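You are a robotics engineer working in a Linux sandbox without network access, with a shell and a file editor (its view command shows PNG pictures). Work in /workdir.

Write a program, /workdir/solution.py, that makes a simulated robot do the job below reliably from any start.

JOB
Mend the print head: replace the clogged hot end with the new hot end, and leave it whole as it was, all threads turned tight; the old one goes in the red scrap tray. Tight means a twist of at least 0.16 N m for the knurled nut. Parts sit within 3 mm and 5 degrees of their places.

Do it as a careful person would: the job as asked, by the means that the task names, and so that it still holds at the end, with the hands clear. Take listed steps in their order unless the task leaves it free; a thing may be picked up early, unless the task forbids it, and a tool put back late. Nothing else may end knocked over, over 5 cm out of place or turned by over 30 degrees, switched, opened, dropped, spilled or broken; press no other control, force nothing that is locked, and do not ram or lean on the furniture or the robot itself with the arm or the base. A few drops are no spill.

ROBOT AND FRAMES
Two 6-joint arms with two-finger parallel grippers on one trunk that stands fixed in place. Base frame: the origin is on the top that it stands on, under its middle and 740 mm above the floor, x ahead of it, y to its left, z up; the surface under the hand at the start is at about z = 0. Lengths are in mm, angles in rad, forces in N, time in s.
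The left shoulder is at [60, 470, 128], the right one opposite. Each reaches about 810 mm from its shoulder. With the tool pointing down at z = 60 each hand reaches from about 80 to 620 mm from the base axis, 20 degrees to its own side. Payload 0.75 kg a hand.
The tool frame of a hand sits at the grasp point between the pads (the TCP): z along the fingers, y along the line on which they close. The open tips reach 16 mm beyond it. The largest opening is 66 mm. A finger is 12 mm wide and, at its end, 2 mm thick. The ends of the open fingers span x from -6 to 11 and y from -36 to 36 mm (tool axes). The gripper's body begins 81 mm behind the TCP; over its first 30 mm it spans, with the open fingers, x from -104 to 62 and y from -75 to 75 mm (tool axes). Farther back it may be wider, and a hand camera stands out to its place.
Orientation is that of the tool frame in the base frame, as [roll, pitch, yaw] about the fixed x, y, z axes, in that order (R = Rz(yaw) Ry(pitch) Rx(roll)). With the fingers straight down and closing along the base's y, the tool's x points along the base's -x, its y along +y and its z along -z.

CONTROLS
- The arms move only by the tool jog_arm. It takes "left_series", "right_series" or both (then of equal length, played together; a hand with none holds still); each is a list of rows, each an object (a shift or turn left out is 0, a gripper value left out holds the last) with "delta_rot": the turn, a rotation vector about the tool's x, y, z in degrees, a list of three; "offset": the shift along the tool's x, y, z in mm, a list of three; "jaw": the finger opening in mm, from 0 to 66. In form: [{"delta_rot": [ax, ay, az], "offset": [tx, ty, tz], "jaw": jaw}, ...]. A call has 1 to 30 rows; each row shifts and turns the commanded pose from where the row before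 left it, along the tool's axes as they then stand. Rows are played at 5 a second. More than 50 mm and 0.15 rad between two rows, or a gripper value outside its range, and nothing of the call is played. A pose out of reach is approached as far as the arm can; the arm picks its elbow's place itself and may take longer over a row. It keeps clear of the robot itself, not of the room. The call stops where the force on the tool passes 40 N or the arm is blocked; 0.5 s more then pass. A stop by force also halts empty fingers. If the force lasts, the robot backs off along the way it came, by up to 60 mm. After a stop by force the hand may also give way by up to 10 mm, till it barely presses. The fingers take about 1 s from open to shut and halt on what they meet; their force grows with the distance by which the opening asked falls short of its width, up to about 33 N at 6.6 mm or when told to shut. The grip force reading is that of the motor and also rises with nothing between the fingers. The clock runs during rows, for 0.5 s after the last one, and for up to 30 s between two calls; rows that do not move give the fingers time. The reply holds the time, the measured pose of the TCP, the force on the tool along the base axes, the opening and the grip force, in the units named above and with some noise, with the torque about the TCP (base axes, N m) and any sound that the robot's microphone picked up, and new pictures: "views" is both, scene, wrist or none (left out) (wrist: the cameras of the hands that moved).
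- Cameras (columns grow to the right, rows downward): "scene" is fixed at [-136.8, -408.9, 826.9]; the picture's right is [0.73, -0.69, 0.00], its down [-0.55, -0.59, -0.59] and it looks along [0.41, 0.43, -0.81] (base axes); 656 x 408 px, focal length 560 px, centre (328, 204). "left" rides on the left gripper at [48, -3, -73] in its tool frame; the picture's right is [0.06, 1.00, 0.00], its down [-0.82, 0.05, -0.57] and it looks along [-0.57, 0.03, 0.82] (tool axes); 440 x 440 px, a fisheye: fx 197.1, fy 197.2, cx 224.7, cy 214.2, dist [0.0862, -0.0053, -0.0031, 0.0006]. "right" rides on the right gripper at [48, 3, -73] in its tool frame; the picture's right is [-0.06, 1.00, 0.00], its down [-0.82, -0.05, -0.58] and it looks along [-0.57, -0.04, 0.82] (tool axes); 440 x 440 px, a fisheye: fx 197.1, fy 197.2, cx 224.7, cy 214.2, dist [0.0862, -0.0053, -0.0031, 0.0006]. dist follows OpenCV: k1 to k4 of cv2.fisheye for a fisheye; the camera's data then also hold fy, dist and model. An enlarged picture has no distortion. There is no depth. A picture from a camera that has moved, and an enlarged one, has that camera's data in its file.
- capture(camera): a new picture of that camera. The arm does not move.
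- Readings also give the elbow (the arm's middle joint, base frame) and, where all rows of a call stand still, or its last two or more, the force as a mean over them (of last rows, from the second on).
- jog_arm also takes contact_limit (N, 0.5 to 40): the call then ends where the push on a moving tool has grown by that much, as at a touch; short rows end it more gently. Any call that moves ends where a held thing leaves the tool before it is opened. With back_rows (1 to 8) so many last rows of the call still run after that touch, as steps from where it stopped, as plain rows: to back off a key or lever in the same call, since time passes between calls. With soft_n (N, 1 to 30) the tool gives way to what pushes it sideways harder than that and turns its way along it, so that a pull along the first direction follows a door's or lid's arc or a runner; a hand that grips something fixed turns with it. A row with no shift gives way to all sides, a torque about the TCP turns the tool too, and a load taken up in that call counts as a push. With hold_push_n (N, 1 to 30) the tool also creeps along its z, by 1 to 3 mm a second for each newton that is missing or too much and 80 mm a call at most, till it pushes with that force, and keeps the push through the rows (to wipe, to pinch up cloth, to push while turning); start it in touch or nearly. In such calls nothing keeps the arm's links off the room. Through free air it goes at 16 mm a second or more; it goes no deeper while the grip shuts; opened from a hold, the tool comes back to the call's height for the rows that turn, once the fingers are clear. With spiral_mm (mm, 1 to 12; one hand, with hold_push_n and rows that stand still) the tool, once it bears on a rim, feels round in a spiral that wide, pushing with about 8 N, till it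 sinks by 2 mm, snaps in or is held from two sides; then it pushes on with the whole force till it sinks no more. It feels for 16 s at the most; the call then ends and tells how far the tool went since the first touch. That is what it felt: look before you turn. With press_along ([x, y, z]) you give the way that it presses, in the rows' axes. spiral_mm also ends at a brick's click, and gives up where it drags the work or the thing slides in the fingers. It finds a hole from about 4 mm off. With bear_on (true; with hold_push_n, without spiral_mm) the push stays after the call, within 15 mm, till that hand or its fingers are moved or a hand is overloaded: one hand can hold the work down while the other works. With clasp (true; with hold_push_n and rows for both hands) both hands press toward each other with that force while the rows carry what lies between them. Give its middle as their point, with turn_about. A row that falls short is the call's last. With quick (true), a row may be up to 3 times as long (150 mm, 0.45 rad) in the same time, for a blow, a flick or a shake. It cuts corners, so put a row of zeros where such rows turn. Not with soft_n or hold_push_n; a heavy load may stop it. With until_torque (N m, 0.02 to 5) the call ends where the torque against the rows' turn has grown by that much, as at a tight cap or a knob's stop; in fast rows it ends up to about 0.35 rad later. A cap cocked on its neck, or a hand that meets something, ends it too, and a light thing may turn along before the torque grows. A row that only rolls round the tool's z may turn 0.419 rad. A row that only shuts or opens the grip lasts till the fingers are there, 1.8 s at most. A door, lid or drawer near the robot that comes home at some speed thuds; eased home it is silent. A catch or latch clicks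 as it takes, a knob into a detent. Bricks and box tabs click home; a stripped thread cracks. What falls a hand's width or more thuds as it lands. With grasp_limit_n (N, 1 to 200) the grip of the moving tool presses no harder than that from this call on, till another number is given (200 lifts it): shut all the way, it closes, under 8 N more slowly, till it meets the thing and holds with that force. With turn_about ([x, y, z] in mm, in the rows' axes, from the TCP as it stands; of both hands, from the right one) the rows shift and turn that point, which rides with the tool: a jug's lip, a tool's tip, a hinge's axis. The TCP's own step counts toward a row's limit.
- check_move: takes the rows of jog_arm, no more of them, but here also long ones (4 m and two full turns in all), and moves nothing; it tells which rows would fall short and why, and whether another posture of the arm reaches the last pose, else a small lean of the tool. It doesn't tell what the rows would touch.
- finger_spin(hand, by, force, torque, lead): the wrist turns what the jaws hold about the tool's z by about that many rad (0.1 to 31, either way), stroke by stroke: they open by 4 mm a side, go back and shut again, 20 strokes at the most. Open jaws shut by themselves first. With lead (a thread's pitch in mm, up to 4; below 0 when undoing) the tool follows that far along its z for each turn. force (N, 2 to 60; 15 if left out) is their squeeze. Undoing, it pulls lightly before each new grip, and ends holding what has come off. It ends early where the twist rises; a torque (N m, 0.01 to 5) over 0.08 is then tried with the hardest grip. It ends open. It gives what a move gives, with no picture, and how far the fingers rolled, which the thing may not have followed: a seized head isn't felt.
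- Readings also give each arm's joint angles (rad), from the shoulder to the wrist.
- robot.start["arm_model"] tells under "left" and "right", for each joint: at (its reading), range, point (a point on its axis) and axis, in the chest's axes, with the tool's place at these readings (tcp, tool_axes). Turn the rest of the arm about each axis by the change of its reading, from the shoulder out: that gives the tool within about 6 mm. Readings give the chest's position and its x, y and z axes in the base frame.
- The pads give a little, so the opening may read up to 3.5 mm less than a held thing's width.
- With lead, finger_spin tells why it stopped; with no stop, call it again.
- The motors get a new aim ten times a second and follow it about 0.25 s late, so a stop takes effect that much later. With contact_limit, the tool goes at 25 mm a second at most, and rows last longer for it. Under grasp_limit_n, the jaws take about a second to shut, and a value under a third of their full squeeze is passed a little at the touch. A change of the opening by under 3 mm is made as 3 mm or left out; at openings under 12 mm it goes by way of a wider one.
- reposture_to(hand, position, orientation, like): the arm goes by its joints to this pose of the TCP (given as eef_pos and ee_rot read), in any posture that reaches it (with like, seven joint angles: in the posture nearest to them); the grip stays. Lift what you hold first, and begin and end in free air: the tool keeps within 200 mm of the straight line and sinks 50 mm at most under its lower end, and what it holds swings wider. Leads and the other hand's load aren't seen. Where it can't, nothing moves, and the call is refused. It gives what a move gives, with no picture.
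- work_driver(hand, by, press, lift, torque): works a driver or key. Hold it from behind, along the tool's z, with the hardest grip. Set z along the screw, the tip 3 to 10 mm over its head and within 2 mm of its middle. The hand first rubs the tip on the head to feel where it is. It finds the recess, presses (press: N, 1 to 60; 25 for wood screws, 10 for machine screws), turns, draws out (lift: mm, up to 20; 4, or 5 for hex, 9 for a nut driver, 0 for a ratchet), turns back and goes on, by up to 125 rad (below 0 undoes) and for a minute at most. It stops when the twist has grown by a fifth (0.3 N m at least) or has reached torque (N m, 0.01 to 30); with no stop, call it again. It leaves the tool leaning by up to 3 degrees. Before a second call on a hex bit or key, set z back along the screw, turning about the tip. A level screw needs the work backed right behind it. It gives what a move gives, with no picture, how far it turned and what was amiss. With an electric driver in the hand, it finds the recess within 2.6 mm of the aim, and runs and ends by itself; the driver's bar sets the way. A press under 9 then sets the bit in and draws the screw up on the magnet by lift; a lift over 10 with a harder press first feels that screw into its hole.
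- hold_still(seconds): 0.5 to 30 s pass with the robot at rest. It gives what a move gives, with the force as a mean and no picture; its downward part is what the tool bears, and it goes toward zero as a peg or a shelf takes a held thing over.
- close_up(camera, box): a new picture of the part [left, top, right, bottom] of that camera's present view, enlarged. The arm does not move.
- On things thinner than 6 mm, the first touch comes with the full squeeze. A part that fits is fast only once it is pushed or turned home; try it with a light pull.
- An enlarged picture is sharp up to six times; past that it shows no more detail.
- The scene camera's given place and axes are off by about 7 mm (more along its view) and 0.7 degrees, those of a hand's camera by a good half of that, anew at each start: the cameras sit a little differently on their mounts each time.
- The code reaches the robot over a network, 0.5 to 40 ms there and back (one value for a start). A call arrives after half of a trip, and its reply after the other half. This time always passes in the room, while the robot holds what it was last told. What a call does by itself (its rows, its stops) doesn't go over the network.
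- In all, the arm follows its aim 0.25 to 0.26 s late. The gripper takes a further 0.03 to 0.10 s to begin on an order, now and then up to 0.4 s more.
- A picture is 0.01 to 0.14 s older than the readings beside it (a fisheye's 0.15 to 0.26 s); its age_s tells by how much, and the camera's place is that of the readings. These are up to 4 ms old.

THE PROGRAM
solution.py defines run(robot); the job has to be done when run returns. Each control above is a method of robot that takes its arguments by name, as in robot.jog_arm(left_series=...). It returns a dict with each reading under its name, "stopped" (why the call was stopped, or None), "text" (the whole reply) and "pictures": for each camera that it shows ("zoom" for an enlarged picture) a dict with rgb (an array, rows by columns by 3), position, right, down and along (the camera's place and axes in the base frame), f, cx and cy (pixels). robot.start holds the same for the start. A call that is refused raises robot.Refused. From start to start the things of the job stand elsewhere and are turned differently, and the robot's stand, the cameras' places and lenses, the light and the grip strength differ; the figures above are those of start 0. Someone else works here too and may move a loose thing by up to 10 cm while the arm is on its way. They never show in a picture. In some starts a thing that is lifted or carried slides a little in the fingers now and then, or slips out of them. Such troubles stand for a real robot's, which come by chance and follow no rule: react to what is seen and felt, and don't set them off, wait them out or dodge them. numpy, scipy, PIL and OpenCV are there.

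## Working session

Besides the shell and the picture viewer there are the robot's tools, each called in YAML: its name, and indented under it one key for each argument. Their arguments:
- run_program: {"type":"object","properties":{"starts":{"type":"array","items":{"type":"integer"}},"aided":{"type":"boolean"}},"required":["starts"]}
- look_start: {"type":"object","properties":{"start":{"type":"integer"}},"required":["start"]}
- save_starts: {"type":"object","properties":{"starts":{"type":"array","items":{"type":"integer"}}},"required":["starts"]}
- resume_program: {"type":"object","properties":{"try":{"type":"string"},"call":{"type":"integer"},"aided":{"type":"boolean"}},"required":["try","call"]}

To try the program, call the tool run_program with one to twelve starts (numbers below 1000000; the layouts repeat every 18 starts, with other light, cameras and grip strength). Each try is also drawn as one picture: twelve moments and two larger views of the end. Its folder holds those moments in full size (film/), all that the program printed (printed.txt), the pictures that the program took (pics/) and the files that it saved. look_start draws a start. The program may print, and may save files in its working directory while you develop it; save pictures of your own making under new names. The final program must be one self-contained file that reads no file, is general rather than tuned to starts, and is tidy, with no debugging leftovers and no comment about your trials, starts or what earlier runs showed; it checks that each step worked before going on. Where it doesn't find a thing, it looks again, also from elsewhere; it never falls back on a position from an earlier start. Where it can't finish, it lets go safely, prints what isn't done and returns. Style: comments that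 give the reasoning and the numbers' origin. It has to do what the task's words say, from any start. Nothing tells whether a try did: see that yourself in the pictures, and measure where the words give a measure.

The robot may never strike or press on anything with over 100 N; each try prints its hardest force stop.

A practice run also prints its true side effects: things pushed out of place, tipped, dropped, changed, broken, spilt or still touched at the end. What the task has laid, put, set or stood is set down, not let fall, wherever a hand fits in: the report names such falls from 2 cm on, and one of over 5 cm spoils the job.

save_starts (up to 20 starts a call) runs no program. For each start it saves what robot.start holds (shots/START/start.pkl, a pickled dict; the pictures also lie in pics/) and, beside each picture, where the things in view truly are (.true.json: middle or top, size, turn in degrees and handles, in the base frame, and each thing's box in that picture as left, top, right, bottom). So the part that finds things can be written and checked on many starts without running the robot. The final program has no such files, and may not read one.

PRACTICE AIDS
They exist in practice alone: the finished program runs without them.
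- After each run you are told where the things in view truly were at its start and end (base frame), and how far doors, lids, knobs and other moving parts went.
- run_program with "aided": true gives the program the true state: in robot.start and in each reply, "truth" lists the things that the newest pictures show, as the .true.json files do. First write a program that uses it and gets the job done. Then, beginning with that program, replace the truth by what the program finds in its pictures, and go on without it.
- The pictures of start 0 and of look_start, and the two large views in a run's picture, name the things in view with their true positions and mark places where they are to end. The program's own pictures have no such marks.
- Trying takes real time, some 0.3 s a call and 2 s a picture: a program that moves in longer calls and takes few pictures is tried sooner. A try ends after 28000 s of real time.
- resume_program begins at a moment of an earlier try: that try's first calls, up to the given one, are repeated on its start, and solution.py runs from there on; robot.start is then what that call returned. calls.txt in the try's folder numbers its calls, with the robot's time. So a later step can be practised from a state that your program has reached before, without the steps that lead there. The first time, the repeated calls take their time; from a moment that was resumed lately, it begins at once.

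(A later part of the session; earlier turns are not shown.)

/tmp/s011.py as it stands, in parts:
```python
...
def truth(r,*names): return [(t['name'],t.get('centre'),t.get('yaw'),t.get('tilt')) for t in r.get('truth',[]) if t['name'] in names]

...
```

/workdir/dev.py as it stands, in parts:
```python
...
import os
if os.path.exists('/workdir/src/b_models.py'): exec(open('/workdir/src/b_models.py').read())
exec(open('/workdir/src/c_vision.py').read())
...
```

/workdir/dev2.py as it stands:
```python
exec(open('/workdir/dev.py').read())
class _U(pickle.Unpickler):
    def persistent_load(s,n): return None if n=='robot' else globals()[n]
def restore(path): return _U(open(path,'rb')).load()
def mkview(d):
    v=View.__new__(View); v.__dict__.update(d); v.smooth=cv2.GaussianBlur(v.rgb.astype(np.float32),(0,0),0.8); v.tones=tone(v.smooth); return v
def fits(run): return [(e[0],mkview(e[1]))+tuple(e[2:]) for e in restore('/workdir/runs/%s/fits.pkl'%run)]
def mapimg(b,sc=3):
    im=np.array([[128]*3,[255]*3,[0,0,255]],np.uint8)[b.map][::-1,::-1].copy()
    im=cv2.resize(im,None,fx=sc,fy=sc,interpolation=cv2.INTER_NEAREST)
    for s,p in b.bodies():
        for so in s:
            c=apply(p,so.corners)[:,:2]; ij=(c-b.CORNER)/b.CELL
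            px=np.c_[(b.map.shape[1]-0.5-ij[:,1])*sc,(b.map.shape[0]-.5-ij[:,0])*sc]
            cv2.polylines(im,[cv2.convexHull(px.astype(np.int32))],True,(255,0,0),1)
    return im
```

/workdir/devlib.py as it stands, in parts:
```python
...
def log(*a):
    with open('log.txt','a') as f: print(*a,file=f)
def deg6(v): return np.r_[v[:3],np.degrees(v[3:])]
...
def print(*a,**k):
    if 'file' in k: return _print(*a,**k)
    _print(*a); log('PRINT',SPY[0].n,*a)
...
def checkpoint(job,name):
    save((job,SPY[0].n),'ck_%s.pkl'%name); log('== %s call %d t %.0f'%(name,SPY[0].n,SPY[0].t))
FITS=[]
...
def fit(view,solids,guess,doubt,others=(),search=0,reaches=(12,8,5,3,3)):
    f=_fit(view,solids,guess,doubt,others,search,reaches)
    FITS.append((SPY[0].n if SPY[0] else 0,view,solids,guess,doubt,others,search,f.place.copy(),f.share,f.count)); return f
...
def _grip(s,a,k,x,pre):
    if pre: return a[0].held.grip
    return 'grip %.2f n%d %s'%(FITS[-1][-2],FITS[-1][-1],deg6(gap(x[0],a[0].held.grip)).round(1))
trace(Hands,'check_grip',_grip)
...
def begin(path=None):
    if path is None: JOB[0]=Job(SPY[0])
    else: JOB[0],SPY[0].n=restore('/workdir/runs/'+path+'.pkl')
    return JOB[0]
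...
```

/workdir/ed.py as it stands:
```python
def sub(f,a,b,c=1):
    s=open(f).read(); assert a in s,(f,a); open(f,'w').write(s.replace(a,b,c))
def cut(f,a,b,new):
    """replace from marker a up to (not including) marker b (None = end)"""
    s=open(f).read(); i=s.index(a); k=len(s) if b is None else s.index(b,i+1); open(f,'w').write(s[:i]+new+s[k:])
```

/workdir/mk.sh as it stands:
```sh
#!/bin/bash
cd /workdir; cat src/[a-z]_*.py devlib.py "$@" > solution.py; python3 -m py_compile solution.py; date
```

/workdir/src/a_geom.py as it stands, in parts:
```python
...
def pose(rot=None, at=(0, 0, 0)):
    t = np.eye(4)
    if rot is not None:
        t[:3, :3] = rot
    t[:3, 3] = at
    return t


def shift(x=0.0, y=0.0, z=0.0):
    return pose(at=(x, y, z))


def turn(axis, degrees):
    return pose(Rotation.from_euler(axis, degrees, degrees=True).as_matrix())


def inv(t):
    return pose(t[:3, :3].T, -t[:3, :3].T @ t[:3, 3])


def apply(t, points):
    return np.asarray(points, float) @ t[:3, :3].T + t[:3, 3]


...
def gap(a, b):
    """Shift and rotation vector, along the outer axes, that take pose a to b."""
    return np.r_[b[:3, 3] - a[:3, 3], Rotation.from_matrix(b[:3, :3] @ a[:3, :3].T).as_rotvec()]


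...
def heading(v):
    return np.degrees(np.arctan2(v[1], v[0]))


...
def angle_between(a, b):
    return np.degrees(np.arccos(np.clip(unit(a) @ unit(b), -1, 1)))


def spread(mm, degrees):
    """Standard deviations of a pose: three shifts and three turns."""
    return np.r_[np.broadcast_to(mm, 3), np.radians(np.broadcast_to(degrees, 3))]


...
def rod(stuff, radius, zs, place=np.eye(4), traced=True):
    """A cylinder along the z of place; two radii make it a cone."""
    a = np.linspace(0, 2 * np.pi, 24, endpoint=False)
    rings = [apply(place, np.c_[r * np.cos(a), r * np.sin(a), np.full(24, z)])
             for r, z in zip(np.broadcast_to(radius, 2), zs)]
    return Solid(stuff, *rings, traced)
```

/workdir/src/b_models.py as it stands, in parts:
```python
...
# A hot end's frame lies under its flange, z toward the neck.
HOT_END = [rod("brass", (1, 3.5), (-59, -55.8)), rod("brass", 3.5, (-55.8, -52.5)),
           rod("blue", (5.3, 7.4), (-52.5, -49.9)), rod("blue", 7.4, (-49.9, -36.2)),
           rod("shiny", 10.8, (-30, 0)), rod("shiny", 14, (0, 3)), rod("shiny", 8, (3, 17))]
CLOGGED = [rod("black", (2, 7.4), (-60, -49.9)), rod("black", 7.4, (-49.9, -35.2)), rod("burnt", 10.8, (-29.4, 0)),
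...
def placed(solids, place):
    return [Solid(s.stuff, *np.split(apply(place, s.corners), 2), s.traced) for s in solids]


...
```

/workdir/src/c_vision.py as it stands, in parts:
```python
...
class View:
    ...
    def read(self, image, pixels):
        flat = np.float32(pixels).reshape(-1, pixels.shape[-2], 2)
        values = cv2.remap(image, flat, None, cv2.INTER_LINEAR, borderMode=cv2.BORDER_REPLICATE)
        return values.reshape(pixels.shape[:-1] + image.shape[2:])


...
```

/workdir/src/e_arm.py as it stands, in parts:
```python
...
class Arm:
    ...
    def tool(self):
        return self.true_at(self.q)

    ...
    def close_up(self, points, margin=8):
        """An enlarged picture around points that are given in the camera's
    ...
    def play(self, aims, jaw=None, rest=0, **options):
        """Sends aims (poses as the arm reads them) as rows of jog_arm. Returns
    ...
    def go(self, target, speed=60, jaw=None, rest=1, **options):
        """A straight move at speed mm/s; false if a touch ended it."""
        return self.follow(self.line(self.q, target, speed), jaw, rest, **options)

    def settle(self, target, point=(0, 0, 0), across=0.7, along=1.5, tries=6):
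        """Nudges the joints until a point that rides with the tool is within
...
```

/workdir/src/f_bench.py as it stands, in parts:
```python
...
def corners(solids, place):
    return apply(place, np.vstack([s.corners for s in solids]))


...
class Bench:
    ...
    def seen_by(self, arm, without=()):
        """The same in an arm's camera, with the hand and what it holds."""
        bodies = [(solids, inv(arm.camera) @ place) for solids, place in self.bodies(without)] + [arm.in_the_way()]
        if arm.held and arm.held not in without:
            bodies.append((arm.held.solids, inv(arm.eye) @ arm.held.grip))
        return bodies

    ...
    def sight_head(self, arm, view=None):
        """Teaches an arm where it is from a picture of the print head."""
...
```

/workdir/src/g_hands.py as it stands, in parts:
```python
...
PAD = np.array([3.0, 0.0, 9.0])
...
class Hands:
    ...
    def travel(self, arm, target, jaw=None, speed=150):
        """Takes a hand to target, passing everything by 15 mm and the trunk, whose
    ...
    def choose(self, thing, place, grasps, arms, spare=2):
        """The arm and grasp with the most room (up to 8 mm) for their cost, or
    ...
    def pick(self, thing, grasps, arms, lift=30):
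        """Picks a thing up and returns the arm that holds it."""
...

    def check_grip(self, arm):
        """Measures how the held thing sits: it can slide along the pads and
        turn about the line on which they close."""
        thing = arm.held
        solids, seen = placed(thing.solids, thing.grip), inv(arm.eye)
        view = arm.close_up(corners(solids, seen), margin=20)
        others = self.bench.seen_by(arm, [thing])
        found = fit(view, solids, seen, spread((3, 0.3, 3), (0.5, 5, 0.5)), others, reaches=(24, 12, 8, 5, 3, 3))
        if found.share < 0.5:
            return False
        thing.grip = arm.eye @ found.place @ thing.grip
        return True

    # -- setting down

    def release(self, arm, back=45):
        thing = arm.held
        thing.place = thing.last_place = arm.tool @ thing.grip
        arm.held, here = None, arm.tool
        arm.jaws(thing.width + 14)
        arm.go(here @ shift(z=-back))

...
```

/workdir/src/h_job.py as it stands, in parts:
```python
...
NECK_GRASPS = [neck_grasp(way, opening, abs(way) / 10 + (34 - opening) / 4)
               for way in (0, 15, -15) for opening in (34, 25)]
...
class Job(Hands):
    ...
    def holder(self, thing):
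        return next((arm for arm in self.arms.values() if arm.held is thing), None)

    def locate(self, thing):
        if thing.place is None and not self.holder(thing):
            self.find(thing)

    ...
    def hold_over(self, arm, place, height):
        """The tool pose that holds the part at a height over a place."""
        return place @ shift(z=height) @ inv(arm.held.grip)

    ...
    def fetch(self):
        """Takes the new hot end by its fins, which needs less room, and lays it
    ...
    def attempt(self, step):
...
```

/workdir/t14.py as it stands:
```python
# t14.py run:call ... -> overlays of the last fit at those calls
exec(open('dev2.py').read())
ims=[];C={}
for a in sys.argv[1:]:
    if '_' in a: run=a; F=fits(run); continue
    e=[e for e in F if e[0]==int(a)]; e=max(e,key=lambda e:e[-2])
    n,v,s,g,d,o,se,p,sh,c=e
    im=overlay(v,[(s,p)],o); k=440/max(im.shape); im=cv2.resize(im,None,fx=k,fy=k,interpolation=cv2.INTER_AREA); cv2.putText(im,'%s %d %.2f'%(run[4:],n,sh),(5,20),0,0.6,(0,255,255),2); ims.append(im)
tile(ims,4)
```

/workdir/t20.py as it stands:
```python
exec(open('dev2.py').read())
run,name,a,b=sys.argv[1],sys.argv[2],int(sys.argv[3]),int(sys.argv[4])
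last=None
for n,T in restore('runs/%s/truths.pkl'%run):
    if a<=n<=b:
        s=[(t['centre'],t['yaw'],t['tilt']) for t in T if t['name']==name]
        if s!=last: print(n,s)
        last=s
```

View /workdir/v/a.png

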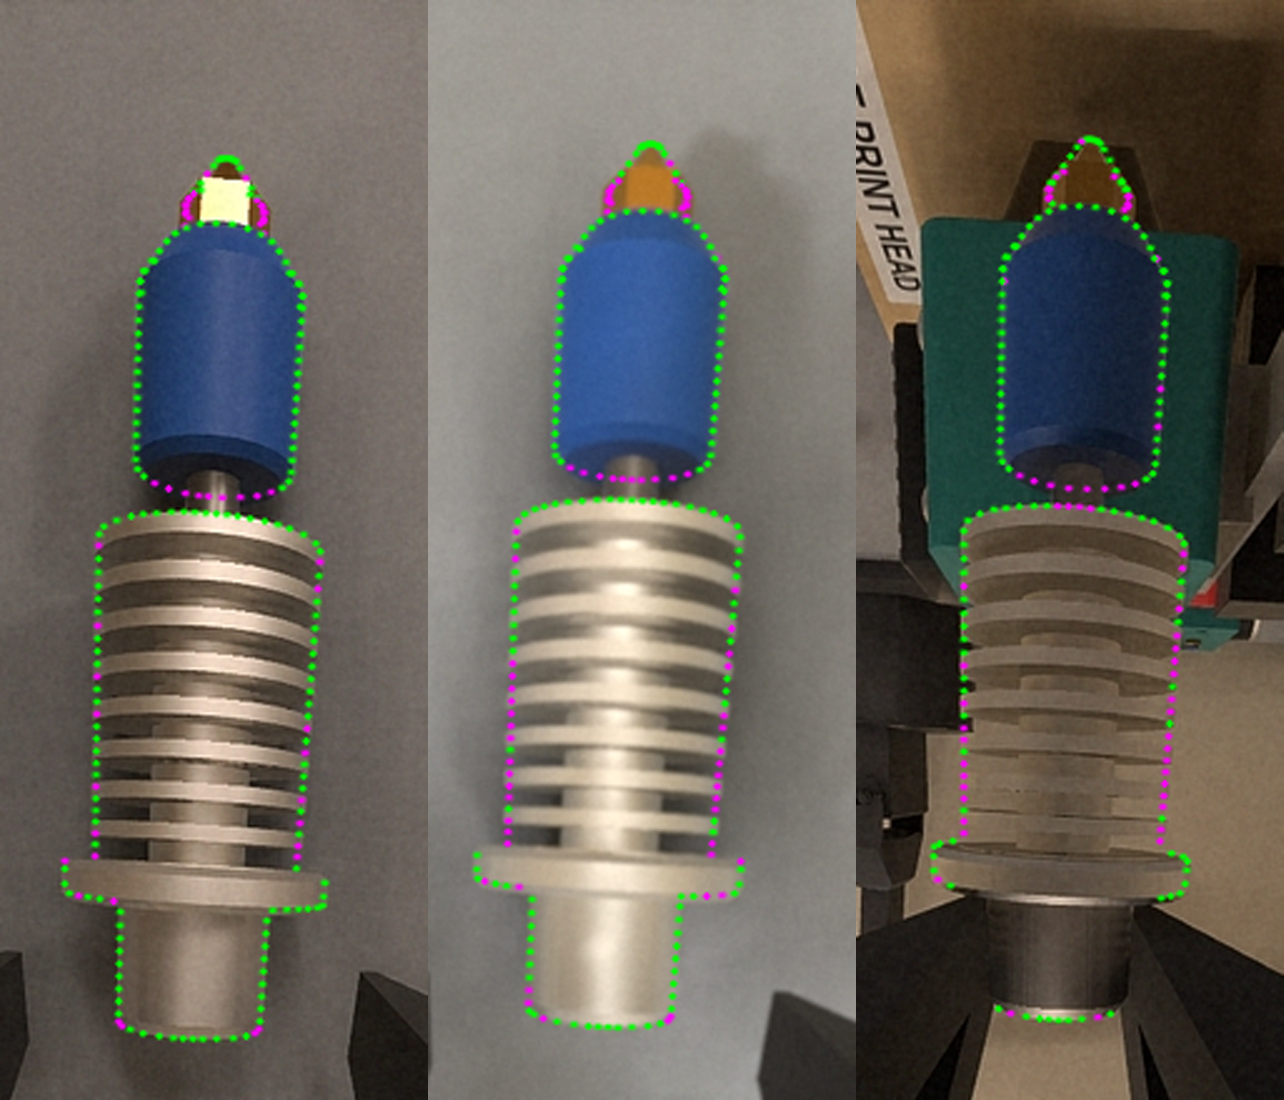

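```bash
cd /workdir; python3 - <<'E'
from ed import *
sub('src/b_models.py','''HOT_END = [rod("brass", (1, 3.5), (-59, -55.8)), rod("brass", 3.5, (-55.8, -52.5)),
           rod("blue", (5.3, 7.4), (-52.5, -49.9)), rod("blue", 7.4, (-49.9, -36.2)),
''','''HOT_END = [rod("brass", (1, 3.7), (-59, -55.8)), rod("brass", 3.7, (-55.8, -52.5), traced=False),
           rod("blue", (5.3, 7.4), (-52.5, -49.9)), rod("blue", 7.4, (-49.9, -36.2)),
           rod("black", 7.0, (-36.2, -35.7), traced=False), rod("shiny", 2.2, (-36, -30), traced=False),
''')
E
cat > t22.py <<'E'
exec(open('dev2.py').read())
# refit the grip checks with the present model
for run,calls in (('031_start0',(255,258)),('031_start1',(261,264)),('031_start12',(285,288)),('031_start8',range(230,400))):
    F=fits(run); g0=None
    for e in F:
        n,v,s,g,d,o,se,p,sh,c=e
        if n not in calls or len(s)!=7 or abs(d[1]-0.3)>1e-6 or s[2].stuff!='blue': continue
        # recover the grip from the placed solids
        A=s[4].corners; B=rod("shiny", 10.8, (-30, 0)).corners
        R=Rotation.align_vectors(A-A.mean(0),B-B.mean(0))[0].as_matrix(); G=pose(R,A.mean(0)-R@B.mean(0))
        if g0 is None: g0=G
        out=[]
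        for G1 in (G,g0):
            f=fit(v,placed(HOT_END,G1),g,d,o,reaches=(24,12,8,5,3,3)); new=inv(g)@f.place@G1
            out.append('%.2f %s'%(f.share,deg6(gap(g0,new)).round(1)))
        print(run,n,'old %.2f'%sh,deg6(gap(g0,inv(g)@p@G)).round(1),*out)
E
python3 t22.py
cat > e32.py <<'E'
def run2(robot):
    j=begin('031_start1/ck_s5'); bench,new=j.bench,j.bench.new
    new.solids=HOT_END
    def tr():
        t=robot.truth['new hot end']; return 'T%s tilt %d'%(t['centre'],t['tilt'])
    def est(): 
        p=inv(seat)@arm.tool@new.grip; return 'est pitch %.1f roll %.1f'%(np.degrees(p[0,2]),np.degrees(p[1,2]))
    if not j.choose(new,new.place,NECK_GRASPS,j.arms.values()): j.fetch()
    arm=j.pick(new,NECK_GRASPS,j.arms.values())
    log('lying est tilt %.1f'%angle_between(new.last_place[:3,2],Z))
    new.grip=new.grip@turn("z",heading(inv(new.grip)[:3,2]))
    seat=bench.seat(new)@turn("z",90 if arm is j.right else -90)
    g0=new.grip; j.check_grip(arm); log(tr(),'est %.1f'%angle_between((arm.tool@new.grip)[:3,2],Z)); 
    j.travel(arm,j.hold_over(arm,seat@shift(-80),42),speed=120)
    bench.sight_head(arm); g1=new.grip; j.check_grip(arm); new.grip=g1
    for off in (-8,8,0):
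        arm.go(j.hold_over(arm,seat@shift(-80,0,42)@turn('y',off),0),rest=3); bench.sight_head(arm); log('  sweep',off,tr(),est())
    checkpoint(j,'pre')
    j.travel(arm,j.hold_over(arm,seat,75),speed=120); bench.sight_head(arm); j.check_grip(arm); new.grip=g1
    for off in (0,-3,-6,-9,-12,3,6):
        new.grip=g1@shift(z=-10)@turn('y',off)@shift(z=10)
        point=apply(new.grip,(0,0,-30))
        arm.go(j.hold_over(arm,seat,62),rest=2); arm.settle(j.hold_over(arm,seat,62),point,1.2,2.5,tries=3)
        arm.go(j.hold_over(arm,seat,34),rest=3); bench.sight_head(arm); arm.settle(j.hold_over(arm,seat,33),point)
        log('OFF',off,tr(),est())
        for h in (27,22,17,12,7,3):
            arm.go(j.hold_over(arm,seat,h),speed=30,rest=2)
            lag=(arm.tool@new.grip)[2,3]-seat[2,3]-h
            log('   h',h,'lag %.1f'%lag,tr(),est(),arm.force)
            if lag>6: break
        arm.go(j.hold_over(arm,seat,62),speed=40)
E
./mk.sh e32.py
```

```text
031_start0 255 old 0.73 [ 0.2  0.1 -0.4  0.   0.4 -0.2] 0.80 [ 0.2  0.1 -0.4 -0.   0.3 -0.2] 0.80 [ 0.2  0.1 -0.4 -0.   0.3 -0.2]
031_start0 258 old 0.68 [ 0.2  0.1 -0.3 -0.   0.2 -0.3] 0.73 [ 0.3  0.2 -0.3 -0.   0.2 -0.3] 0.73 [ 0.2  0.1 -0.3 -0.   0.2 -0.2]
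031_start1 261 old 0.52 [ 0.4  0.5  0.6 -0.3  1.1  1. ] 0.57 [ 0.4  0.5  0.6 -0.3  1.1  1. ] 0.57 [ 0.4  0.5  0.6 -0.3  1.1  1. ]
031_start1 264 old 0.53 [-0.8  0.6  2.  -0.3  4.9  0.9] 0.57 [-0.9  0.6  2.1 -0.3  4.8  0.9] 0.55 [-0.9  0.7  2.  -0.4  4.7  0.8]
031_start12 285 old 0.61 [ 1.8 -0.4  0.7  0.4  0.5 -1. ] 0.69 [ 1.8 -0.4  0.5  0.4  0.3 -1. ] 0.69 [ 1.8 -0.4  0.5  0.4  0.3 -1. ]
031_start12 288 old 0.58 [ 0.7 -0.3  2.3  0.3  4.4 -1.1] 0.63 [ 0.6 -0.3  2.3  0.3  4.4 -1. ] 0.61 [ 0.6 -0.4  2.2  0.3  4.3 -0.9]
031_start8 269 old 0.84 [-0.6  0.1 -0.7  0.   0.3 -0.1] 0.86 [-0.5  0.1 -0.8  0.   0.7 -0.1] 0.86 [-0.5  0.1 -0.8  0.   0.7 -0.1]
031_start8 291 old 0.54 [ -4.4  -0.    3.3 -45.4  -0.  173.8] 0.60 [ -4.4  -0.    3.2 -45.5  -0.  173.8] 0.08 [ 4.7 -0.7 -7.4  0.3  7.2 -0.5]
031_start8 294 old 0.54 [ -5.3   0.2   6.7 -37.5   0.1 176. ] 0.58 [ -5.3   0.2   6.7 -37.5   0.1 176. ] 0.26 [ 0.2  0.1  2.4 -0.  -6.6  0.1]
031_start8 312 old 0.59 [ -5.7   0.4   5.4 -44.5   0.3 174.1] 0.60 [ -5.8   0.4   5.6 -44.1   0.3 174.1] 0.32 [ 1.2  0.4 -3.4 -0.1  1.3  0.2]
031_start8 330 old 0.48 [  -5.2    0.8    7.5   45.2   -0.4 -174. ] 0.49 [  -5.2    0.8    7.5   44.8   -0.5 -174.2] 0.43 [ 0.5 -0.8 -3.1  0.4  1.4 -0.7]
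031_start8 349 old 0.55 [  -2.6    0.9    1.8   45.7   -0.1 -172.6] 0.57 [  -2.6    0.9    1.5   46.    -0.1 -172.5] 0.16 [ 1.  -0.9 -5.5  0.4  8.4 -0.8]
031_start8 352 old 0.59 [  -2.6    0.9    1.7   46.1   -0.1 -172.3] 0.62 [  -2.6    0.8    1.6   46.5   -0.1 -172.2] 0.36 [-0.9 -0.3 -4.1  0.1  2.6 -0.2]
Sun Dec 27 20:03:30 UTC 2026
```

resume_program:
  try: "031_start1"
  call: 234
  aided: true

```text
start 1: the program ran to its end; ended at 560 s after 126 calls; force stops 1, the hardest at 40 N; side effects: hd hot end is still touched; picture: runs/032_start1/film.png
truly, at the start (base frame, mm): new hot end middle [260.0, 49.0, 12.0], turned 128.0 degrees; extruder middle [248.0, -40.0, 94.0], turned -90.0 degrees; knurled nut middle [241.0, -12.0, 116.0], turned -90.0 degrees; knurled nut middle [241.0, -68.0, 116.0], turned -90.0 degrees; scrap top [256.0, -215.0, 4.0], turned -87.0 degrees; red scrap tray middle [256.0, -215.0, 16.0], turned -87.0 degrees; spacer middle [303.0, 218.0, 6.0], turned -99.0 degrees; planet gear middle [234.0, 221.0, 11.0], turned -72.0 degrees; spacer middle [372.0, 217.0, 6.0], turned -101.0 degrees; print head leaflet middle [566.0, -91.0, 133.0], turned -103.0 degrees; crank middle [438.0, 209.0, 16.0], turned -82.0 degrees; planet gear middle [302.0, 286.0, 11.0], turned -77.0 degrees; planet gear middle [239.0, 287.0, 11.0], turned -115.0 degrees; spacer middle [371.0, 284.0, 6.0], turned -92.0 degrees; thumb nut middle [437.0, 280.0, 8.0], turned -90.0 degrees; brass bush middle [303.0, 350.0, 11.0], turned -109.0 degrees
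truly, at the end (base frame, mm): new hot end middle [241.0, -40.0, 64.0], turned -121.0 degrees; extruder middle [128.0, -122.0, 18.0], turned -150.0 degrees; knurled nut middle [106.0, 102.0, 8.0], turned -13.0 degrees; knurled nut middle [140.0, 51.0, 8.0], turned -45.0 degrees; clogged hot end middle [255.0, -213.0, 16.0], turned 151.0 degrees; scrap top [256.0, -215.0, 4.0], turned -87.0 degrees; red scrap tray middle [256.0, -215.0, 16.0], turned -87.0 degrees; planet gear middle [234.0, 221.0, 11.0], turned -72.0 degrees; spacer middle [303.0, 218.0, 6.0], turned -99.0 degrees; spacer middle [372.0, 217.0, 6.0], turned -101.0 degrees; crank middle [438.0, 209.0, 16.0], turned -82.0 degrees; print head leaflet middle [566.0, -91.0, 133.0], turned -103.0 degrees; planet gear middle [239.0, 287.0, 11.0], turned -115.0 degrees; planet gear middle [302.0, 286.0, 11.0], turned -77.0 degrees; spacer middle [371.0, 284.0, 6.0], turned -92.0 degrees; thumb nut middle [437.0, 280.0, 8.0], turned -90.0 degrees
CRASH Bumped('stopped in row 8 (left hand): the force on the tool passed its limit at 40 N (the readings are from after the stop); the commanded pose is now the measured one')
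```

```bash
cd /workdir; cut -c1-130 runs/032_start1/log.txt | grep -v "^ *File\|\^\^" | head -90
```

```text
  237 measure new hot end 0.67 n116 [-1.6 -2.3  0.4  0.1 -0.3 -0.5]
  239 measure new hot end 0.67 n123 [ 0.4 -0.4  1.1 -0.2  0.5  0.1]
  244 touch-go True miss [ 0.1 -2.   2.3 -0.4 -0.5  0. ] F [-0.1 -0.9  2.8]
  246 take left new hot end w13.5 cost 4.0 at [228.  37.  14.]
  247 touch-go True miss [ 0.6  1.  -2.4  0.5 -0.1 -0.5] F [ 0.  -1.3 -5. ]
  250 grip 0.86 n136 [-0.1 -0.3 -0.6  0.1  0.9 -0.4]
  255 release new hot end at [ 99.  190.5  13.5]
  258 measure new hot end 0.76 n130 [ 1.8  3.  -2.9 -1.2 -1.8 -0.1]
  260 measure new hot end 0.80 n144 [ 0.3 -0.2  0.7  0.   0.   0.2]
  263 touch-go True miss [ 0.2  0.6 -1.1  0.3  0.1  0.1] F [-0.4 -0.7  2.9]
  267 take left new hot end w14.5 cost 0.0 at [101. 193.  11.]
  268 touch-go True miss [ 0.5  0.   0.2 -0.2 -0.2  0.2] F [ 0.   0.6 -6.8]
lying est tilt 86.4
  269 grip 0.76 n116 [ 0.8 -0.4 -0.2  0.4 -0.3 -1.3]
T[130.0, 179.0, 42.0] tilt 84 est 86.4
  271 sight True 0.87 n315 [ 0.6  3.  -2.5  0.5 -1.5  1.2]
  272 grip 0.62 n94 [ 0.1  0.3  1.4 -0.1  1.3  0.2]
  274 sight True 0.85 n327 [ 0.   0.   0.1 -0.1 -0.   0.1]
  sweep -8 T[243.0, 36.0, 98.0] tilt 10 est pitch -8.5 roll -0.3
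  276 sight True 0.90 n334 [ 0.1  0.2 -0.1  0.   0.1 -0. ]
  sweep 8 T[244.0, 45.0, 98.0] tilt 6 est pitch 7.6 roll -0.2
  278 sight True 0.88 n333 [-0.2 -0.1  0.2 -0.  -0.  -0. ]
  sweep 0 T[241.0, 40.0, 97.0] tilt 2 est pitch -0.0 roll -0.0
== pre call 278 t 461
  280 sight True 0.93 n212 [ 0.3 -0.5  0.4  0.2 -0.1 -0. ]
  281 grip 0.55 n69 [-1.3  0.3  2.7 -0.1  4.9  0.2]
  285 sight True 0.91 n257 [ 0.3  0.2 -0.5 -0.1  0.   0.2]
OFF 0 T[241.0, -39.0, 87.0] tilt 2 est pitch -0.1 roll -0.5
   h 27 lag -0.5 T[241.0, -39.0, 81.0] tilt 2 est pitch -0.2 roll -0.1 [ 1.2 -2.3  3.5]
   h 22 lag 0.9 T[241.0, -39.0, 78.0] tilt 3 est pitch -0.3 roll -0.2 [-0.6 -3.3  3.1]
   h 17 lag 1.0 T[241.0, -40.0, 73.0] tilt 3 est pitch -0.2 roll 0.0 [ 1.7 -3.   4.6]
   h 12 lag 1.3 T[241.0, -40.0, 68.0] tilt 2 est pitch -0.2 roll 0.1 [-0.4 -3.2  3.8]
   h 7 lag 1.3 T[241.0, -40.0, 63.0] tilt 3 est pitch -0.1 roll -0.0 [-0.2 -2.5  4.1]
   h 3 lag 0.4 T[241.0, -40.0, 58.0] tilt 2 est pitch -0.1 roll 0.2 [ 1.  -3.   4.1]
  297 sight True 0.93 n277 [-0.2  0.2  0.1 -0.  -0.  -0. ]
OFF -3 T[242.0, -38.0, 87.0] tilt 1 est pitch -0.2 roll -0.2
   h 27 lag 1.4 T[241.0, -39.0, 83.0] tilt 1 est pitch -0.2 roll -0.1 [-3.9  5.   2.2]
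   h 22 lag 0.5 T[241.0, -39.0, 77.0] tilt 1 est pitch -0.2 roll -0.1 [ 1.2 -1.5  3.3]
   h 17 lag 2.1 T[241.0, -39.0, 74.0] tilt 1 est pitch -0.2 roll 0.1 [ 0.3 -2.3  4.7]
   h 12 lag 2.4 T[241.0, -39.0, 69.0] tilt 1 est pitch -0.3 roll -0.0 [ 0.6 -3.9  3.5]
   h 7 lag 1.3 T[241.0, -39.0, 63.0] tilt 1 est pitch -0.1 roll -0.1 [ 0.  -3.9  4.7]
   h 3 lag -0.3 T[241.0, -39.0, 58.0] tilt 1 est pitch 0.0 roll -0.2 [ 1.6 -4.2  4.1]
  308 sight True 0.93 n274 [-0.1 -0.   0.1 -0.1  0.1 -0.1]
OFF -6 T[242.0, -40.0, 88.0] tilt 2 est pitch 0.2 roll -0.1
   h 27 lag -0.0 T[241.0, -40.0, 82.0] tilt 2 est pitch -0.2 roll -0.1 [-0.3 -1.9  4.6]
   h 22 lag 1.2 T[241.0, -40.0, 78.0] tilt 2 est pitch -0.2 roll -0.2 [-0.3 -2.5  3.5]
   h 17 lag 0.5 T[241.0, -40.0, 72.0] tilt 2 est pitch -0.1 roll 0.0 [ 1.2 -2.3  3.8]
   h 12 lag 0.1 T[241.0, -40.0, 67.0] tilt 2 est pitch -0.1 roll 0.0 [ 1.2 -2.7  3.8]
   h 7 lag -1.2 T[241.0, -40.0, 61.0] tilt 2 est pitch 0.3 roll 0.1 [ 0.6 -0.4  3.2]
   h 3 lag 0.8 T[241.0, -40.0, 59.0] tilt 2 est pitch 0.1 roll 0.1 [ 0.2 -2.7  3.8]
  320 sight True 0.91 n305 [ 0.1  0.1 -0.   0.  -0.1  0. ]
OFF -9 T[242.0, -38.0, 88.0] tilt 5 est pitch 0.3 roll 0.1
   h 27 lag 1.6 T[241.0, -39.0, 83.0] tilt 4 est pitch -0.2 roll 0.1 [-0.1 -1.3  3.6]
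   h 22 lag 0.6 T[241.0, -40.0, 78.0] tilt 4 est pitch -0.2 roll 0.1 [-0.7 -2.2  2.8]
   h 17 lag 3.2 T[241.0, -40.0, 75.0] tilt 4 est pitch -0.4 roll 0.0 [ 0.2 -2.4  2.6]
   h 12 lag 2.8 T[241.0, -40.0, 70.0] tilt 4 est pitch -0.2 roll -0.2 [-0.3 -4.5  4.7]
   h 7 lag 2.8 T[241.0, -40.0, 65.0] tilt 4 est pitch -0.4 roll 0.0 [-1.   2.4  8.6]
   h 3 lag 3.7 T[241.0, -40.0, 62.0] tilt 4 est pitch -0.7 roll 0.2 [-2.9  5.6 10.5]
  334 sight True 0.91 n351 [-0.1 -0.  -0.2 -0.   0.  -0. ]
OFF -12 T[243.0, -39.0, 88.0] tilt 5 est pitch 0.1 roll 0.1
   h 27 lag 1.1 T[241.0, -40.0, 83.0] tilt 5 est pitch -0.0 roll 0.3 [ 0.2 -0.9  3.6]
   h 22 lag -1.2 T[241.0, -40.0, 76.0] tilt 6 est pitch 0.2 roll 0.3 [-0.2 -2.4  3.4]
   h 17 lag -0.2 T[241.0, -40.0, 72.0] tilt 5 est pitch -0.1 roll -0.0 [ 0.5 -2.4  3.5]
   h 12 lag 2.4 T[241.0, -40.0, 69.0] tilt 5 est pitch -0.2 roll -0.1 [-0.5  0.7  5.6]
   h 7 lag 6.0 T[241.0, -40.0, 68.0] tilt 6 est pitch -0.9 roll 0.1 [-3.5  5.9  9.1]
  349 sight True 0.90 n246 [ 0.3 -0.4  0.1  0.1  0.1  0.1]
OFF 3 T[242.0, -41.0, 85.0] tilt 6 est pitch 0.2 roll 0.2
   h 27 lag 3.0 T[241.0, -40.0, 83.0] tilt 5 est pitch -0.7 roll 0.1 [0.3 2.1 7.5]
   h 22 lag -0.5 T[241.0, -39.0, 75.0] tilt 4 est pitch -0.3 roll 0.2 [ 0.6 -2.5  1.6]
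   h 17 lag 1.9 T[241.0, -40.0, 72.0] tilt 5 est pitch -0.1 roll 0.1 [ 0.8 -0.1  4. ]
   h 12 lag 3.7 T[241.0, -40.0, 69.0] tilt 5 est pitch -0.2 roll 0.2 [-0.4  2.4  5.4]
   h 7 lag 2.8 T[241.0, -40.0, 63.0] tilt 3 est pitch -0.4 roll -0.0 [ 0.1 -0.7  6.1]
   h 3 lag 4.0 T[241.0, -40.0, 60.0] tilt 3 est pitch -0.9 roll 0.1 [ 0.6 -1.8  5.1]
   STOP 360 stopped in row 8 (left hand): the force on the tool passed its limit at 40 N (the readings are from after the stop); t
    try: run2(robot)
    arm.go(j.hold_over(arm,seat,62),speed=40)
    pre=fn(s,a,k,None,True); r=o(s,*a,**k); m=fn(s,a,k,(pre,r),False)
    return self.follow(self.line(self.q, target, speed), jaw, rest, **options)
    if self.play(aims, jaw, rest, **options):
    raise Bumped(stopped)
<run_path>.Bumped: stopped in row 8 (left hand): the force on the tool passed its limit at 40 N (the readings are from after the s

PRINT 360 CRASH Bumped('stopped in row 8 (left hand): the force on the tool passed its limit at 40 N (the readings are from after 
== crash call 360 t 560
```

```bash
cd /workdir; cat > t22.py <<'E'
exec(open('dev2.py').read())
for run,calls in (('031_start0',(255,258)),('031_start1',(261,264)),('031_start12',(285,288)),('031_start8',(291,294)),('032_start1',(269,272,281))):
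    F=fits(run); g0=None
    for e in F:
        n,v,s,g,d,o,se,p,sh,c=e
        if n not in calls or abs(d[1]-0.3)>1e-6 or s[2].stuff!='blue': continue
        A=s[-3].corners; B=rod("shiny", 10.8, (-30, 0)).corners
        R=Rotation.align_vectors(A-A.mean(0),B-B.mean(0))[0].as_matrix(); G=pose(R,A.mean(0)-R@B.mean(0))
        if g0 is None: g0=G
        down=-g0[:3,2]; fr=shift(*PAD)@turn('y',np.degrees(np.arctan2(down[0],down[2])))
        out=[]
        for dd in (spread(0.3,0.3),spread((0.5,0.3,3),(0.5,5,0.5)),spread((0.2,0.3,3),(0.5,2,0.5)),spread((3,0.3,3),(0.5,5,0.5))):
            f=fit(v,placed(HOT_END,inv(fr)@g0),g@fr,dd,o,reaches=(24,12,8,5,3,3) if dd[2]>1 else (5,3,3)); new=inv(g)@f.place@inv(fr)@g0
            out.append('| %.2f m%.2f %s'%(f.share,f.merit,deg6(gap(g0@shift(z=12),new@shift(z=12))).round(1)[[0,2,4]]))
        print(run[2:],n,*out)
E
python3 t22.py; python3 t20.py 031_start8 "new hot end" 286 300
```

```text
1_start0 255 | 0.81 m0.53 [ 0.2 -0.2  0.3] | 0.80 m0.52 [ 0.2 -0.2  0.4] | 0.77 m0.51 [ 0.2 -0.   0.5] | 0.79 m0.52 [ 0.2 -0.4  0.3]
1_start0 258 | 0.71 m0.46 [ 0.2 -0.2  0.2] | 0.73 m0.46 [ 0.2 -0.1  0.3] | 0.72 m0.45 [ 0.2 -0.   0.4] | 0.73 m0.46 [ 0.2 -0.3  0.2]
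1_start1 261 | 0.57 m0.37 [ 0.4 -0.1  0.3] | 0.61 m0.39 [0.3 0.2 0.7] | 0.61 m0.39 [0.3 0.1 0.7] | 0.57 m0.37 [0.3 0.8 1.1]
1_start1 264 | 0.64 m0.40 [ 0.4 -0.1  0.1] | 0.51 m0.32 [-1.  -0.1  3.1] | 0.50 m0.32 [-1.  -0.3  2.8] | 0.56 m0.37 [-1.1  3.   4.7]
1_start12 285 | 0.35 m0.20 [ 0.4 -0.2  0.3] | 0.70 m0.43 [1.8 0.5 0.3] | 0.70 m0.43 [1.8 0.5 0.3] | 0.71 m0.44 [1.8 0.6 0.3]
1_start12 288 | 0.48 m0.31 [ 0.4 -0.1  0.3] | 0.61 m0.40 [0.5 0.  2.6] | 0.61 m0.40 [0.5 0.1 2.6] | 0.62 m0.41 [0.4 3.2 4.4]
1_start8 291 | 0.64 m0.40 [0.1 0.  0.4] | 0.63 m0.40 [0.  0.5 1. ] | 0.64 m0.40 [0.1 0.1 0.8] | 0.60 m0.37 [-0.1  2.3  2.1]
1_start8 294 | 0.67 m0.44 [0.3 0.  0.2] | 0.59 m0.41 [-1.2 -0.2  3.7] | 0.66 m0.44 [0.3 0.1 0.5] | 0.60 m0.42 [-1.2  3.9  5.9]
2_start1 269 | 0.75 m0.49 [ 0.7  0.1 -0.1] | 0.78 m0.51 [ 0.8 -0.  -0.2] | 0.78 m0.51 [ 0.8  0.2 -0.1] | 0.78 m0.51 [ 0.8 -0.3 -0.3]
2_start1 272 | 0.65 m0.41 [1.  0.1 0.2] | 0.64 m0.41 [1.  0.2 0.3] | 0.62 m0.41 [1.  0.3 0.3] | 0.61 m0.40 [0.9 1.8 1.2]
2_start1 281 | 0.62 m0.40 [ 0.6  0.2 -0. ] | 0.53 m0.36 [-0.5  0.   2.6] | 0.53 m0.36 [-0.5 -0.2  2.5] | 0.56 m0.38 [-0.7  2.8  4.3]
286 [([82.0, 254.0, 12.0], -67.0, 84)]
287 [([81.0, 254.0, 41.0], -67.0, 84)]
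288 [([198.0, 40.0, 136.0], -5.0, 3)]
289 [([198.0, 40.0, 97.0], -5.0, 3)]
292 [([191.0, -39.0, 129.0], -9.0, 3)]
294 [([191.0, -38.0, 129.0], -9.0, 3)]
295 [([191.0, -37.0, 131.0], -9.0, 4)]
296 [([189.0, -37.0, 132.0], -9.0, 5)]
297 [([191.0, -36.0, 132.0], -9.0, 6)]
298 [([194.0, -34.0, 91.0], -9.0, 9)]
300 [([193.0, -35.0, 89.0], -9.0, 9)]
```

```bash
cd /workdir; python3 - <<'E'
from ed import *
cut('src/g_hands.py','    def check_grip(self, arm):','    # -- setting down','''    def check_grip(self, arm):
        """Measures how the held thing sits. It may have stayed, or have slid the
        way of its weight and turned about the line on which the pads close, or
        have slid any way; the freer a fit, the better it has to be to count."""
        thing, down = arm.held, -arm.tool[2, :3]
        pad = shift(*PAD) @ turn("y", heading(down[[2, 0]]))
        solids, seen = placed(thing.solids, inv(pad) @ thing.grip), inv(arm.eye) @ pad
        view = arm.close_up(corners(solids, seen), margin=20)
        others = self.bench.seen_by(arm, [thing])
        fits = [fit(view, solids, seen, spread(0.3, 0.3), others, reaches=(5, 3, 3))]
        fits += [fit(view, solids, seen, spread((across, 0.3, 3), (0.5, 5, 0.5)), others, reaches=(24, 12, 8, 5, 3, 3))
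                 for across in (0.5, 3)]
        found = fits[np.argmax([f.merit - 0.04 * freedom for freedom, f in enumerate(fits)])]
        if found.share < 0.45:
            return False
        thing.grip = arm.eye @ found.place @ inv(pad) @ thing.grip
        return True

''')
sub('devlib.py',"return 'grip %.2f n%d %s'%(FITS[-1][-2],FITS[-1][-1],","return 'grip %s n%d %s'%(' '.join('%.2f'%f[-2] for f in FITS[-3:]),FITS[-1][-1],")
s=open('e32.py').read()
i=s.index("    j.travel(arm,j.hold_over(arm,seat@shift(-80),42)")
s=s[:i]+'''    j.travel(arm,j.hold_over(arm,seat@shift(-80),42),speed=120)
    bench.sight_head(arm); j.check_grip(arm)
    j.travel(arm,j.hold_over(arm,seat,75),speed=120); bench.sight_head(arm); j.check_grip(arm); g1=new.grip
    for off in (3,-6,6,-9,9,-12,12):
        new.grip=g1@shift(z=-22)@turn('y',off)@shift(z=22)
        point=apply(new.grip,(0,0,-30))
        arm.go(j.hold_over(arm,seat,62),rest=2); arm.settle(j.hold_over(arm,seat,62),point,1.2,2.5,tries=3)
        arm.go(j.hold_over(arm,seat,34),rest=3); bench.sight_head(arm); arm.settle(j.hold_over(arm,seat,33),point)
        log('OFF',off,tr(),est(),arm.opening,arm.reply[arm.side+'_grip_force'])
        arm.play([arm.aim],jaw=0,rest=3,grasp_limit_n=5)
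        log('   eased',tr(),arm.opening,arm.reply[arm.side+'_grip_force'])
        for h in (26,19,12,5,-2):
            arm.go(j.hold_over(arm,seat,h),speed=30,rest=2)
            lag=(arm.tool@new.grip)[2,3]-seat[2,3]-h
            log('   h',h,'lag %.1f'%lag,tr(),est(),arm.force,arm.opening)
            if lag>6: break
        arm.go(shift(z=0)@arm.tool,rest=2)
        arm.play([arm.aim],jaw=0,rest=3,grasp_limit_n=200)
        bench.sight_head(arm)
        g=inv(arm.tool)@seat@shift(z=robot.truth['new hot end']['centre'][2]-55); log('   grip now',deg6(gap(g1@shift(z=12),g@shift(z=12))),arm.opening); g1=new.grip=g
        arm.go(j.hold_over(arm,seat,62),speed=40)
'''
open('e33.py','w').write(s)
E
./mk.sh e33.py
```

```text
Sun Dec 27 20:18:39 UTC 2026
```

resume_program:
  try: "031_start1"
  call: 234
  aided: true

```text
start 1: the program ran to its end; ended at 415 s after 12 calls; force stops 0; side effects: none; picture: runs/033_start1/film.png
truly, at the start (base frame, mm): new hot end middle [260.0, 49.0, 12.0], turned 128.0 degrees; extruder middle [248.0, -40.0, 94.0], turned -90.0 degrees; knurled nut middle [241.0, -12.0, 116.0], turned -90.0 degrees; knurled nut middle [241.0, -68.0, 116.0], turned -90.0 degrees; scrap top [256.0, -215.0, 4.0], turned -87.0 degrees; red scrap tray middle [256.0, -215.0, 16.0], turned -87.0 degrees; spacer middle [303.0, 218.0, 6.0], turned -99.0 degrees; planet gear middle [234.0, 221.0, 11.0], turned -72.0 degrees; spacer middle [372.0, 217.0, 6.0], turned -101.0 degrees; print head leaflet middle [566.0, -91.0, 133.0], turned -103.0 degrees; crank middle [438.0, 209.0, 16.0], turned -82.0 degrees; planet gear middle [302.0, 286.0, 11.0], turned -77.0 degrees; planet gear middle [239.0, 287.0, 11.0], turned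 -115.0 degrees; spacer middle [371.0, 284.0, 6.0], turned -92.0 degrees; thumb nut middle [437.0, 280.0, 8.0], turned -90.0 degrees; brass bush middle [303.0, 350.0, 11.0], turned -109.0 degrees
truly, at the end (base frame, mm): new hot end middle [262.0, 54.0, 12.0], turned 136.0 degrees; extruder middle [128.0, -122.0, 18.0], turned -150.0 degrees; knurled nut middle [106.0, 102.0, 8.0], turned -13.0 degrees; knurled nut middle [140.0, 51.0, 8.0], turned -45.0 degrees; clogged hot end middle [255.0, -213.0, 16.0], turned 151.0 degrees; scrap top [256.0, -215.0, 4.0], turned -87.0 degrees; spacer middle [303.0, 218.0, 6.0], turned -99.0 degrees; planet gear middle [234.0, 221.0, 11.0], turned -72.0 degrees; spacer middle [372.0, 217.0, 6.0], turned -101.0 degrees; crank middle [438.0, 209.0, 16.0], turned -82.0 degrees; planet gear middle [302.0, 286.0, 11.0], turned -77.0 degrees; planet gear middle [239.0, 287.0, 11.0], turned -115.0 degrees; spacer middle [371.0, 284.0, 6.0], turned -92.0 degrees; thumb nut middle [437.0, 280.0, 8.0], turned -90.0 degrees; red scrap tray middle [256.0, -215.0, 16.0], turned -87.0 degrees; brass bush middle [303.0, 350.0, 11.0], turned -109.0 degrees
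CRASH Dropped('the new hot end slipped out of the fingers')
```

```bash
cd /workdir; cut -c1-130 runs/033_start1/log.txt | grep -v "^ *File\|\^\^" | sed -n '/lying/,$p' | head -90
```

```text
(no output)
```

```bash
cd /workdir; cut -c1-200 runs/033_start1/log.txt | grep -v "^ *File\|\^\^" | head -30; tail -14 runs/033_start1/calls.txt | cut -c1-200; python3 t20.py 033_start1 "new hot end" 230 260; python3 t14.py 033_start1 237 239
```

```text
  237 measure new hot end 0.68 n118 [-1.6 -2.4  0.5  0.1 -0.2 -0.5]
  239 measure new hot end 0.65 n119 [ 0.2 -0.2  0.8 -0.2  0.4 -0. ]
  241 touch-go True miss [-0.7 -0.3 -1.4  0.   0.   0.2] F [-0.1  0.2  2.9]
  245 take left new hot end w13.7 cost 4.0 at [228.  37.  13.]
   MOVED 246 new hot end [260.0, 48.0, 12.0] 127.0 [262.0, 54.0, 12.0] 136.0
   STOP 246 stopped in row 5 (left hand): the held thing left the tool; the commanded pose is now the measured one [-1.1, -0.1, -0.6] [0.01, -0.07, 0.0]
ne 1368, in pick
    if not arm.go(shift(z=lift) @ arm.tool, speed=40, contact_limit=25):
    pre=fn(s,a,k,None,True); r=o(s,*a,**k); m=fn(s,a,k,(pre,r),False)
    return self.follow(self.line(self.q, target, speed), jaw, rest, **options)
    if self.play(aims, jaw, rest, **options):
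    self.feel_load()
    raise Dropped("the %s slipped out of the fingers" % thing.name)
<run_path>.Dropped: the new hot end slipped out of the fingers

PRINT 246 CRASH Dropped('the new hot end slipped out of the fingers')
== crash call 246 t 415
233 363.1 s jog_arm
234 364.6 s jog_arm
235 398.6 s jog_arm
236 403.3 s jog_arm
237 403.3 s close_up
238 405.2 s jog_arm
239 405.3 s close_up
240 406.4 s jog_arm
241 408.0 s jog_arm
242 408.9 s jog_arm
243 409.9 s jog_arm
244 410.8 s jog_arm
245 412.3 s jog_arm
246 414.7 s jog_arm
235 [([260.0, 49.0, 12.0], 128.0, 84)]
245 [([260.0, 48.0, 12.0], 127.0, 84)]
246 [([262.0, 54.0, 12.0], 136.0, 84)]
```

View /workdir/runs/033_start1/film.png

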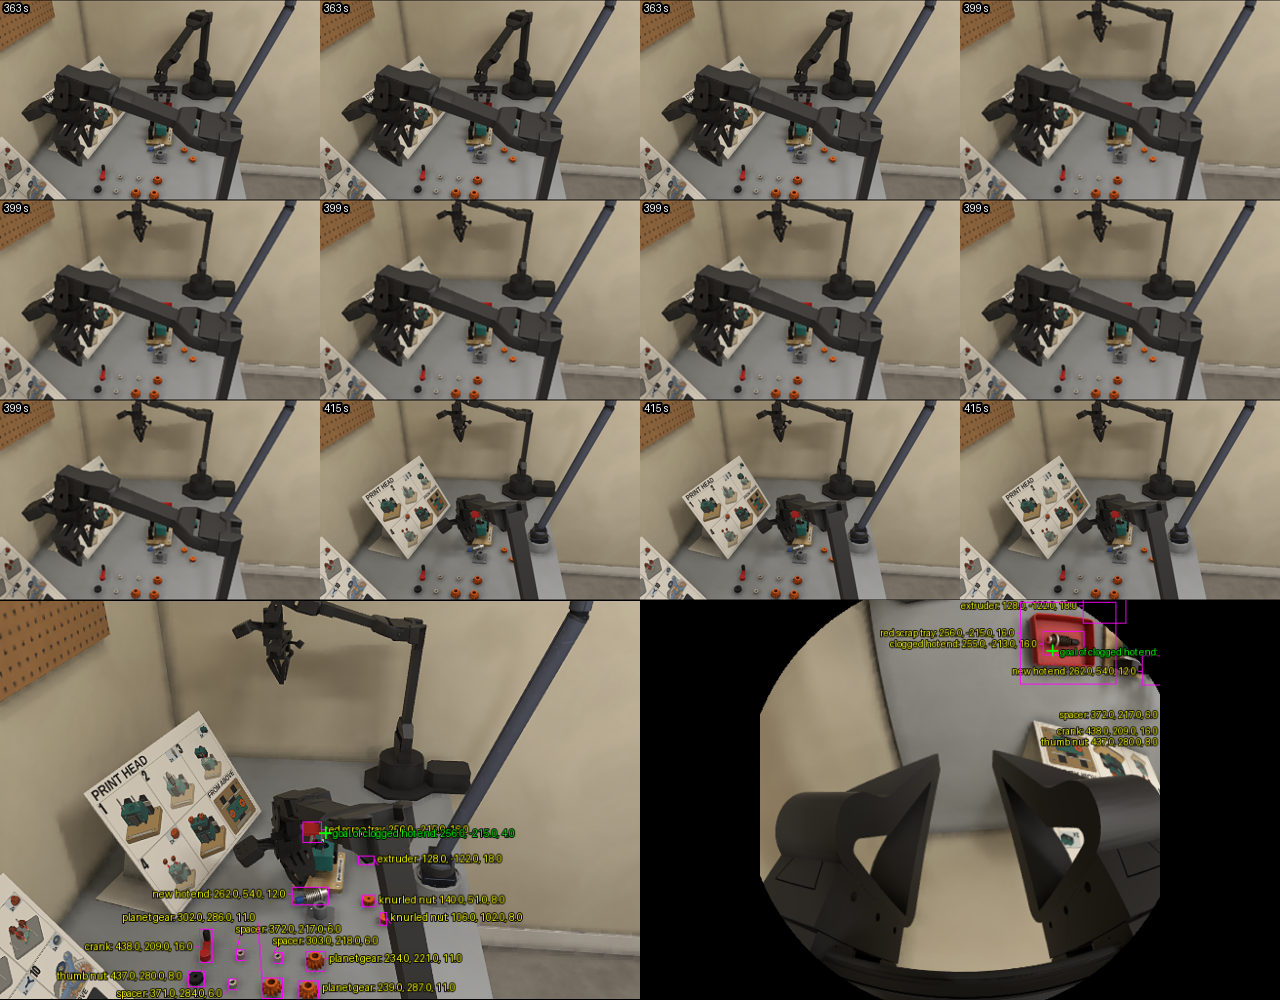

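```bash
cd /workdir; python3 - <<'E'
from ed import *
sub('e33.py','''    if not j.choose(new,new.place,NECK_GRASPS,j.arms.values()): j.fetch()
    arm=j.pick(new,NECK_GRASPS,j.arms.values())
''','''    def get():
        j.locate(new)
        if j.holder(new) or not j.choose(new,new.place,NECK_GRASPS,j.arms.values()): j.fetch()
        j.pick(new,NECK_GRASPS,j.arms.values())
    j.attempt(get); arm=j.holder(new)
''')
E
./mk.sh e33.py
```

```text
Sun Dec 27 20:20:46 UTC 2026
```

resume_program:
  try: "031_start1"
  call: 234
  aided: true

```text
start 1: the program ran to its end; ended at 585 s after 150 calls; force stops 0; side effects: hd hot end is still touched; picture: runs/034_start1/film.png
truly, at the start (base frame, mm): new hot end middle [260.0, 49.0, 12.0], turned 128.0 degrees; extruder middle [248.0, -40.0, 94.0], turned -90.0 degrees; knurled nut middle [241.0, -12.0, 116.0], turned -90.0 degrees; knurled nut middle [241.0, -68.0, 116.0], turned -90.0 degrees; scrap top [256.0, -215.0, 4.0], turned -87.0 degrees; red scrap tray middle [256.0, -215.0, 16.0], turned -87.0 degrees; spacer middle [303.0, 218.0, 6.0], turned -99.0 degrees; planet gear middle [234.0, 221.0, 11.0], turned -72.0 degrees; spacer middle [372.0, 217.0, 6.0], turned -101.0 degrees; print head leaflet middle [566.0, -91.0, 133.0], turned -103.0 degrees; crank middle [438.0, 209.0, 16.0], turned -82.0 degrees; planet gear middle [302.0, 286.0, 11.0], turned -77.0 degrees; planet gear middle [239.0, 287.0, 11.0], turned -115.0 degrees; spacer middle [371.0, 284.0, 6.0], turned -92.0 degrees; thumb nut middle [437.0, 280.0, 8.0], turned -90.0 degrees; brass bush middle [303.0, 350.0, 11.0], turned -109.0 degrees
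truly, at the end (base frame, mm): new hot end middle [241.0, -40.0, 112.0], turned -122.0 degrees; extruder middle [128.0, -122.0, 18.0], turned -150.0 degrees; knurled nut middle [106.0, 102.0, 8.0], turned -13.0 degrees; knurled nut middle [140.0, 51.0, 8.0], turned -45.0 degrees; clogged hot end middle [255.0, -213.0, 16.0], turned 151.0 degrees; scrap top [256.0, -215.0, 4.0], turned -87.0 degrees; red scrap tray middle [256.0, -215.0, 16.0], turned -87.0 degrees; planet gear middle [234.0, 221.0, 11.0], turned -72.0 degrees; spacer middle [303.0, 218.0, 6.0], turned -99.0 degrees; spacer middle [372.0, 217.0, 6.0], turned -101.0 degrees; print head leaflet middle [566.0, -91.0, 133.0], turned -103.0 degrees; crank middle [438.0, 209.0, 16.0], turned -82.0 degrees; planet gear middle [239.0, 287.0, 11.0], turned -115.0 degrees; planet gear middle [302.0, 286.0, 11.0], turned -77.0 degrees; spacer middle [371.0, 284.0, 6.0], turned -92.0 degrees; thumb nut middle [437.0, 280.0, 8.0], turned -90.0 degrees
```

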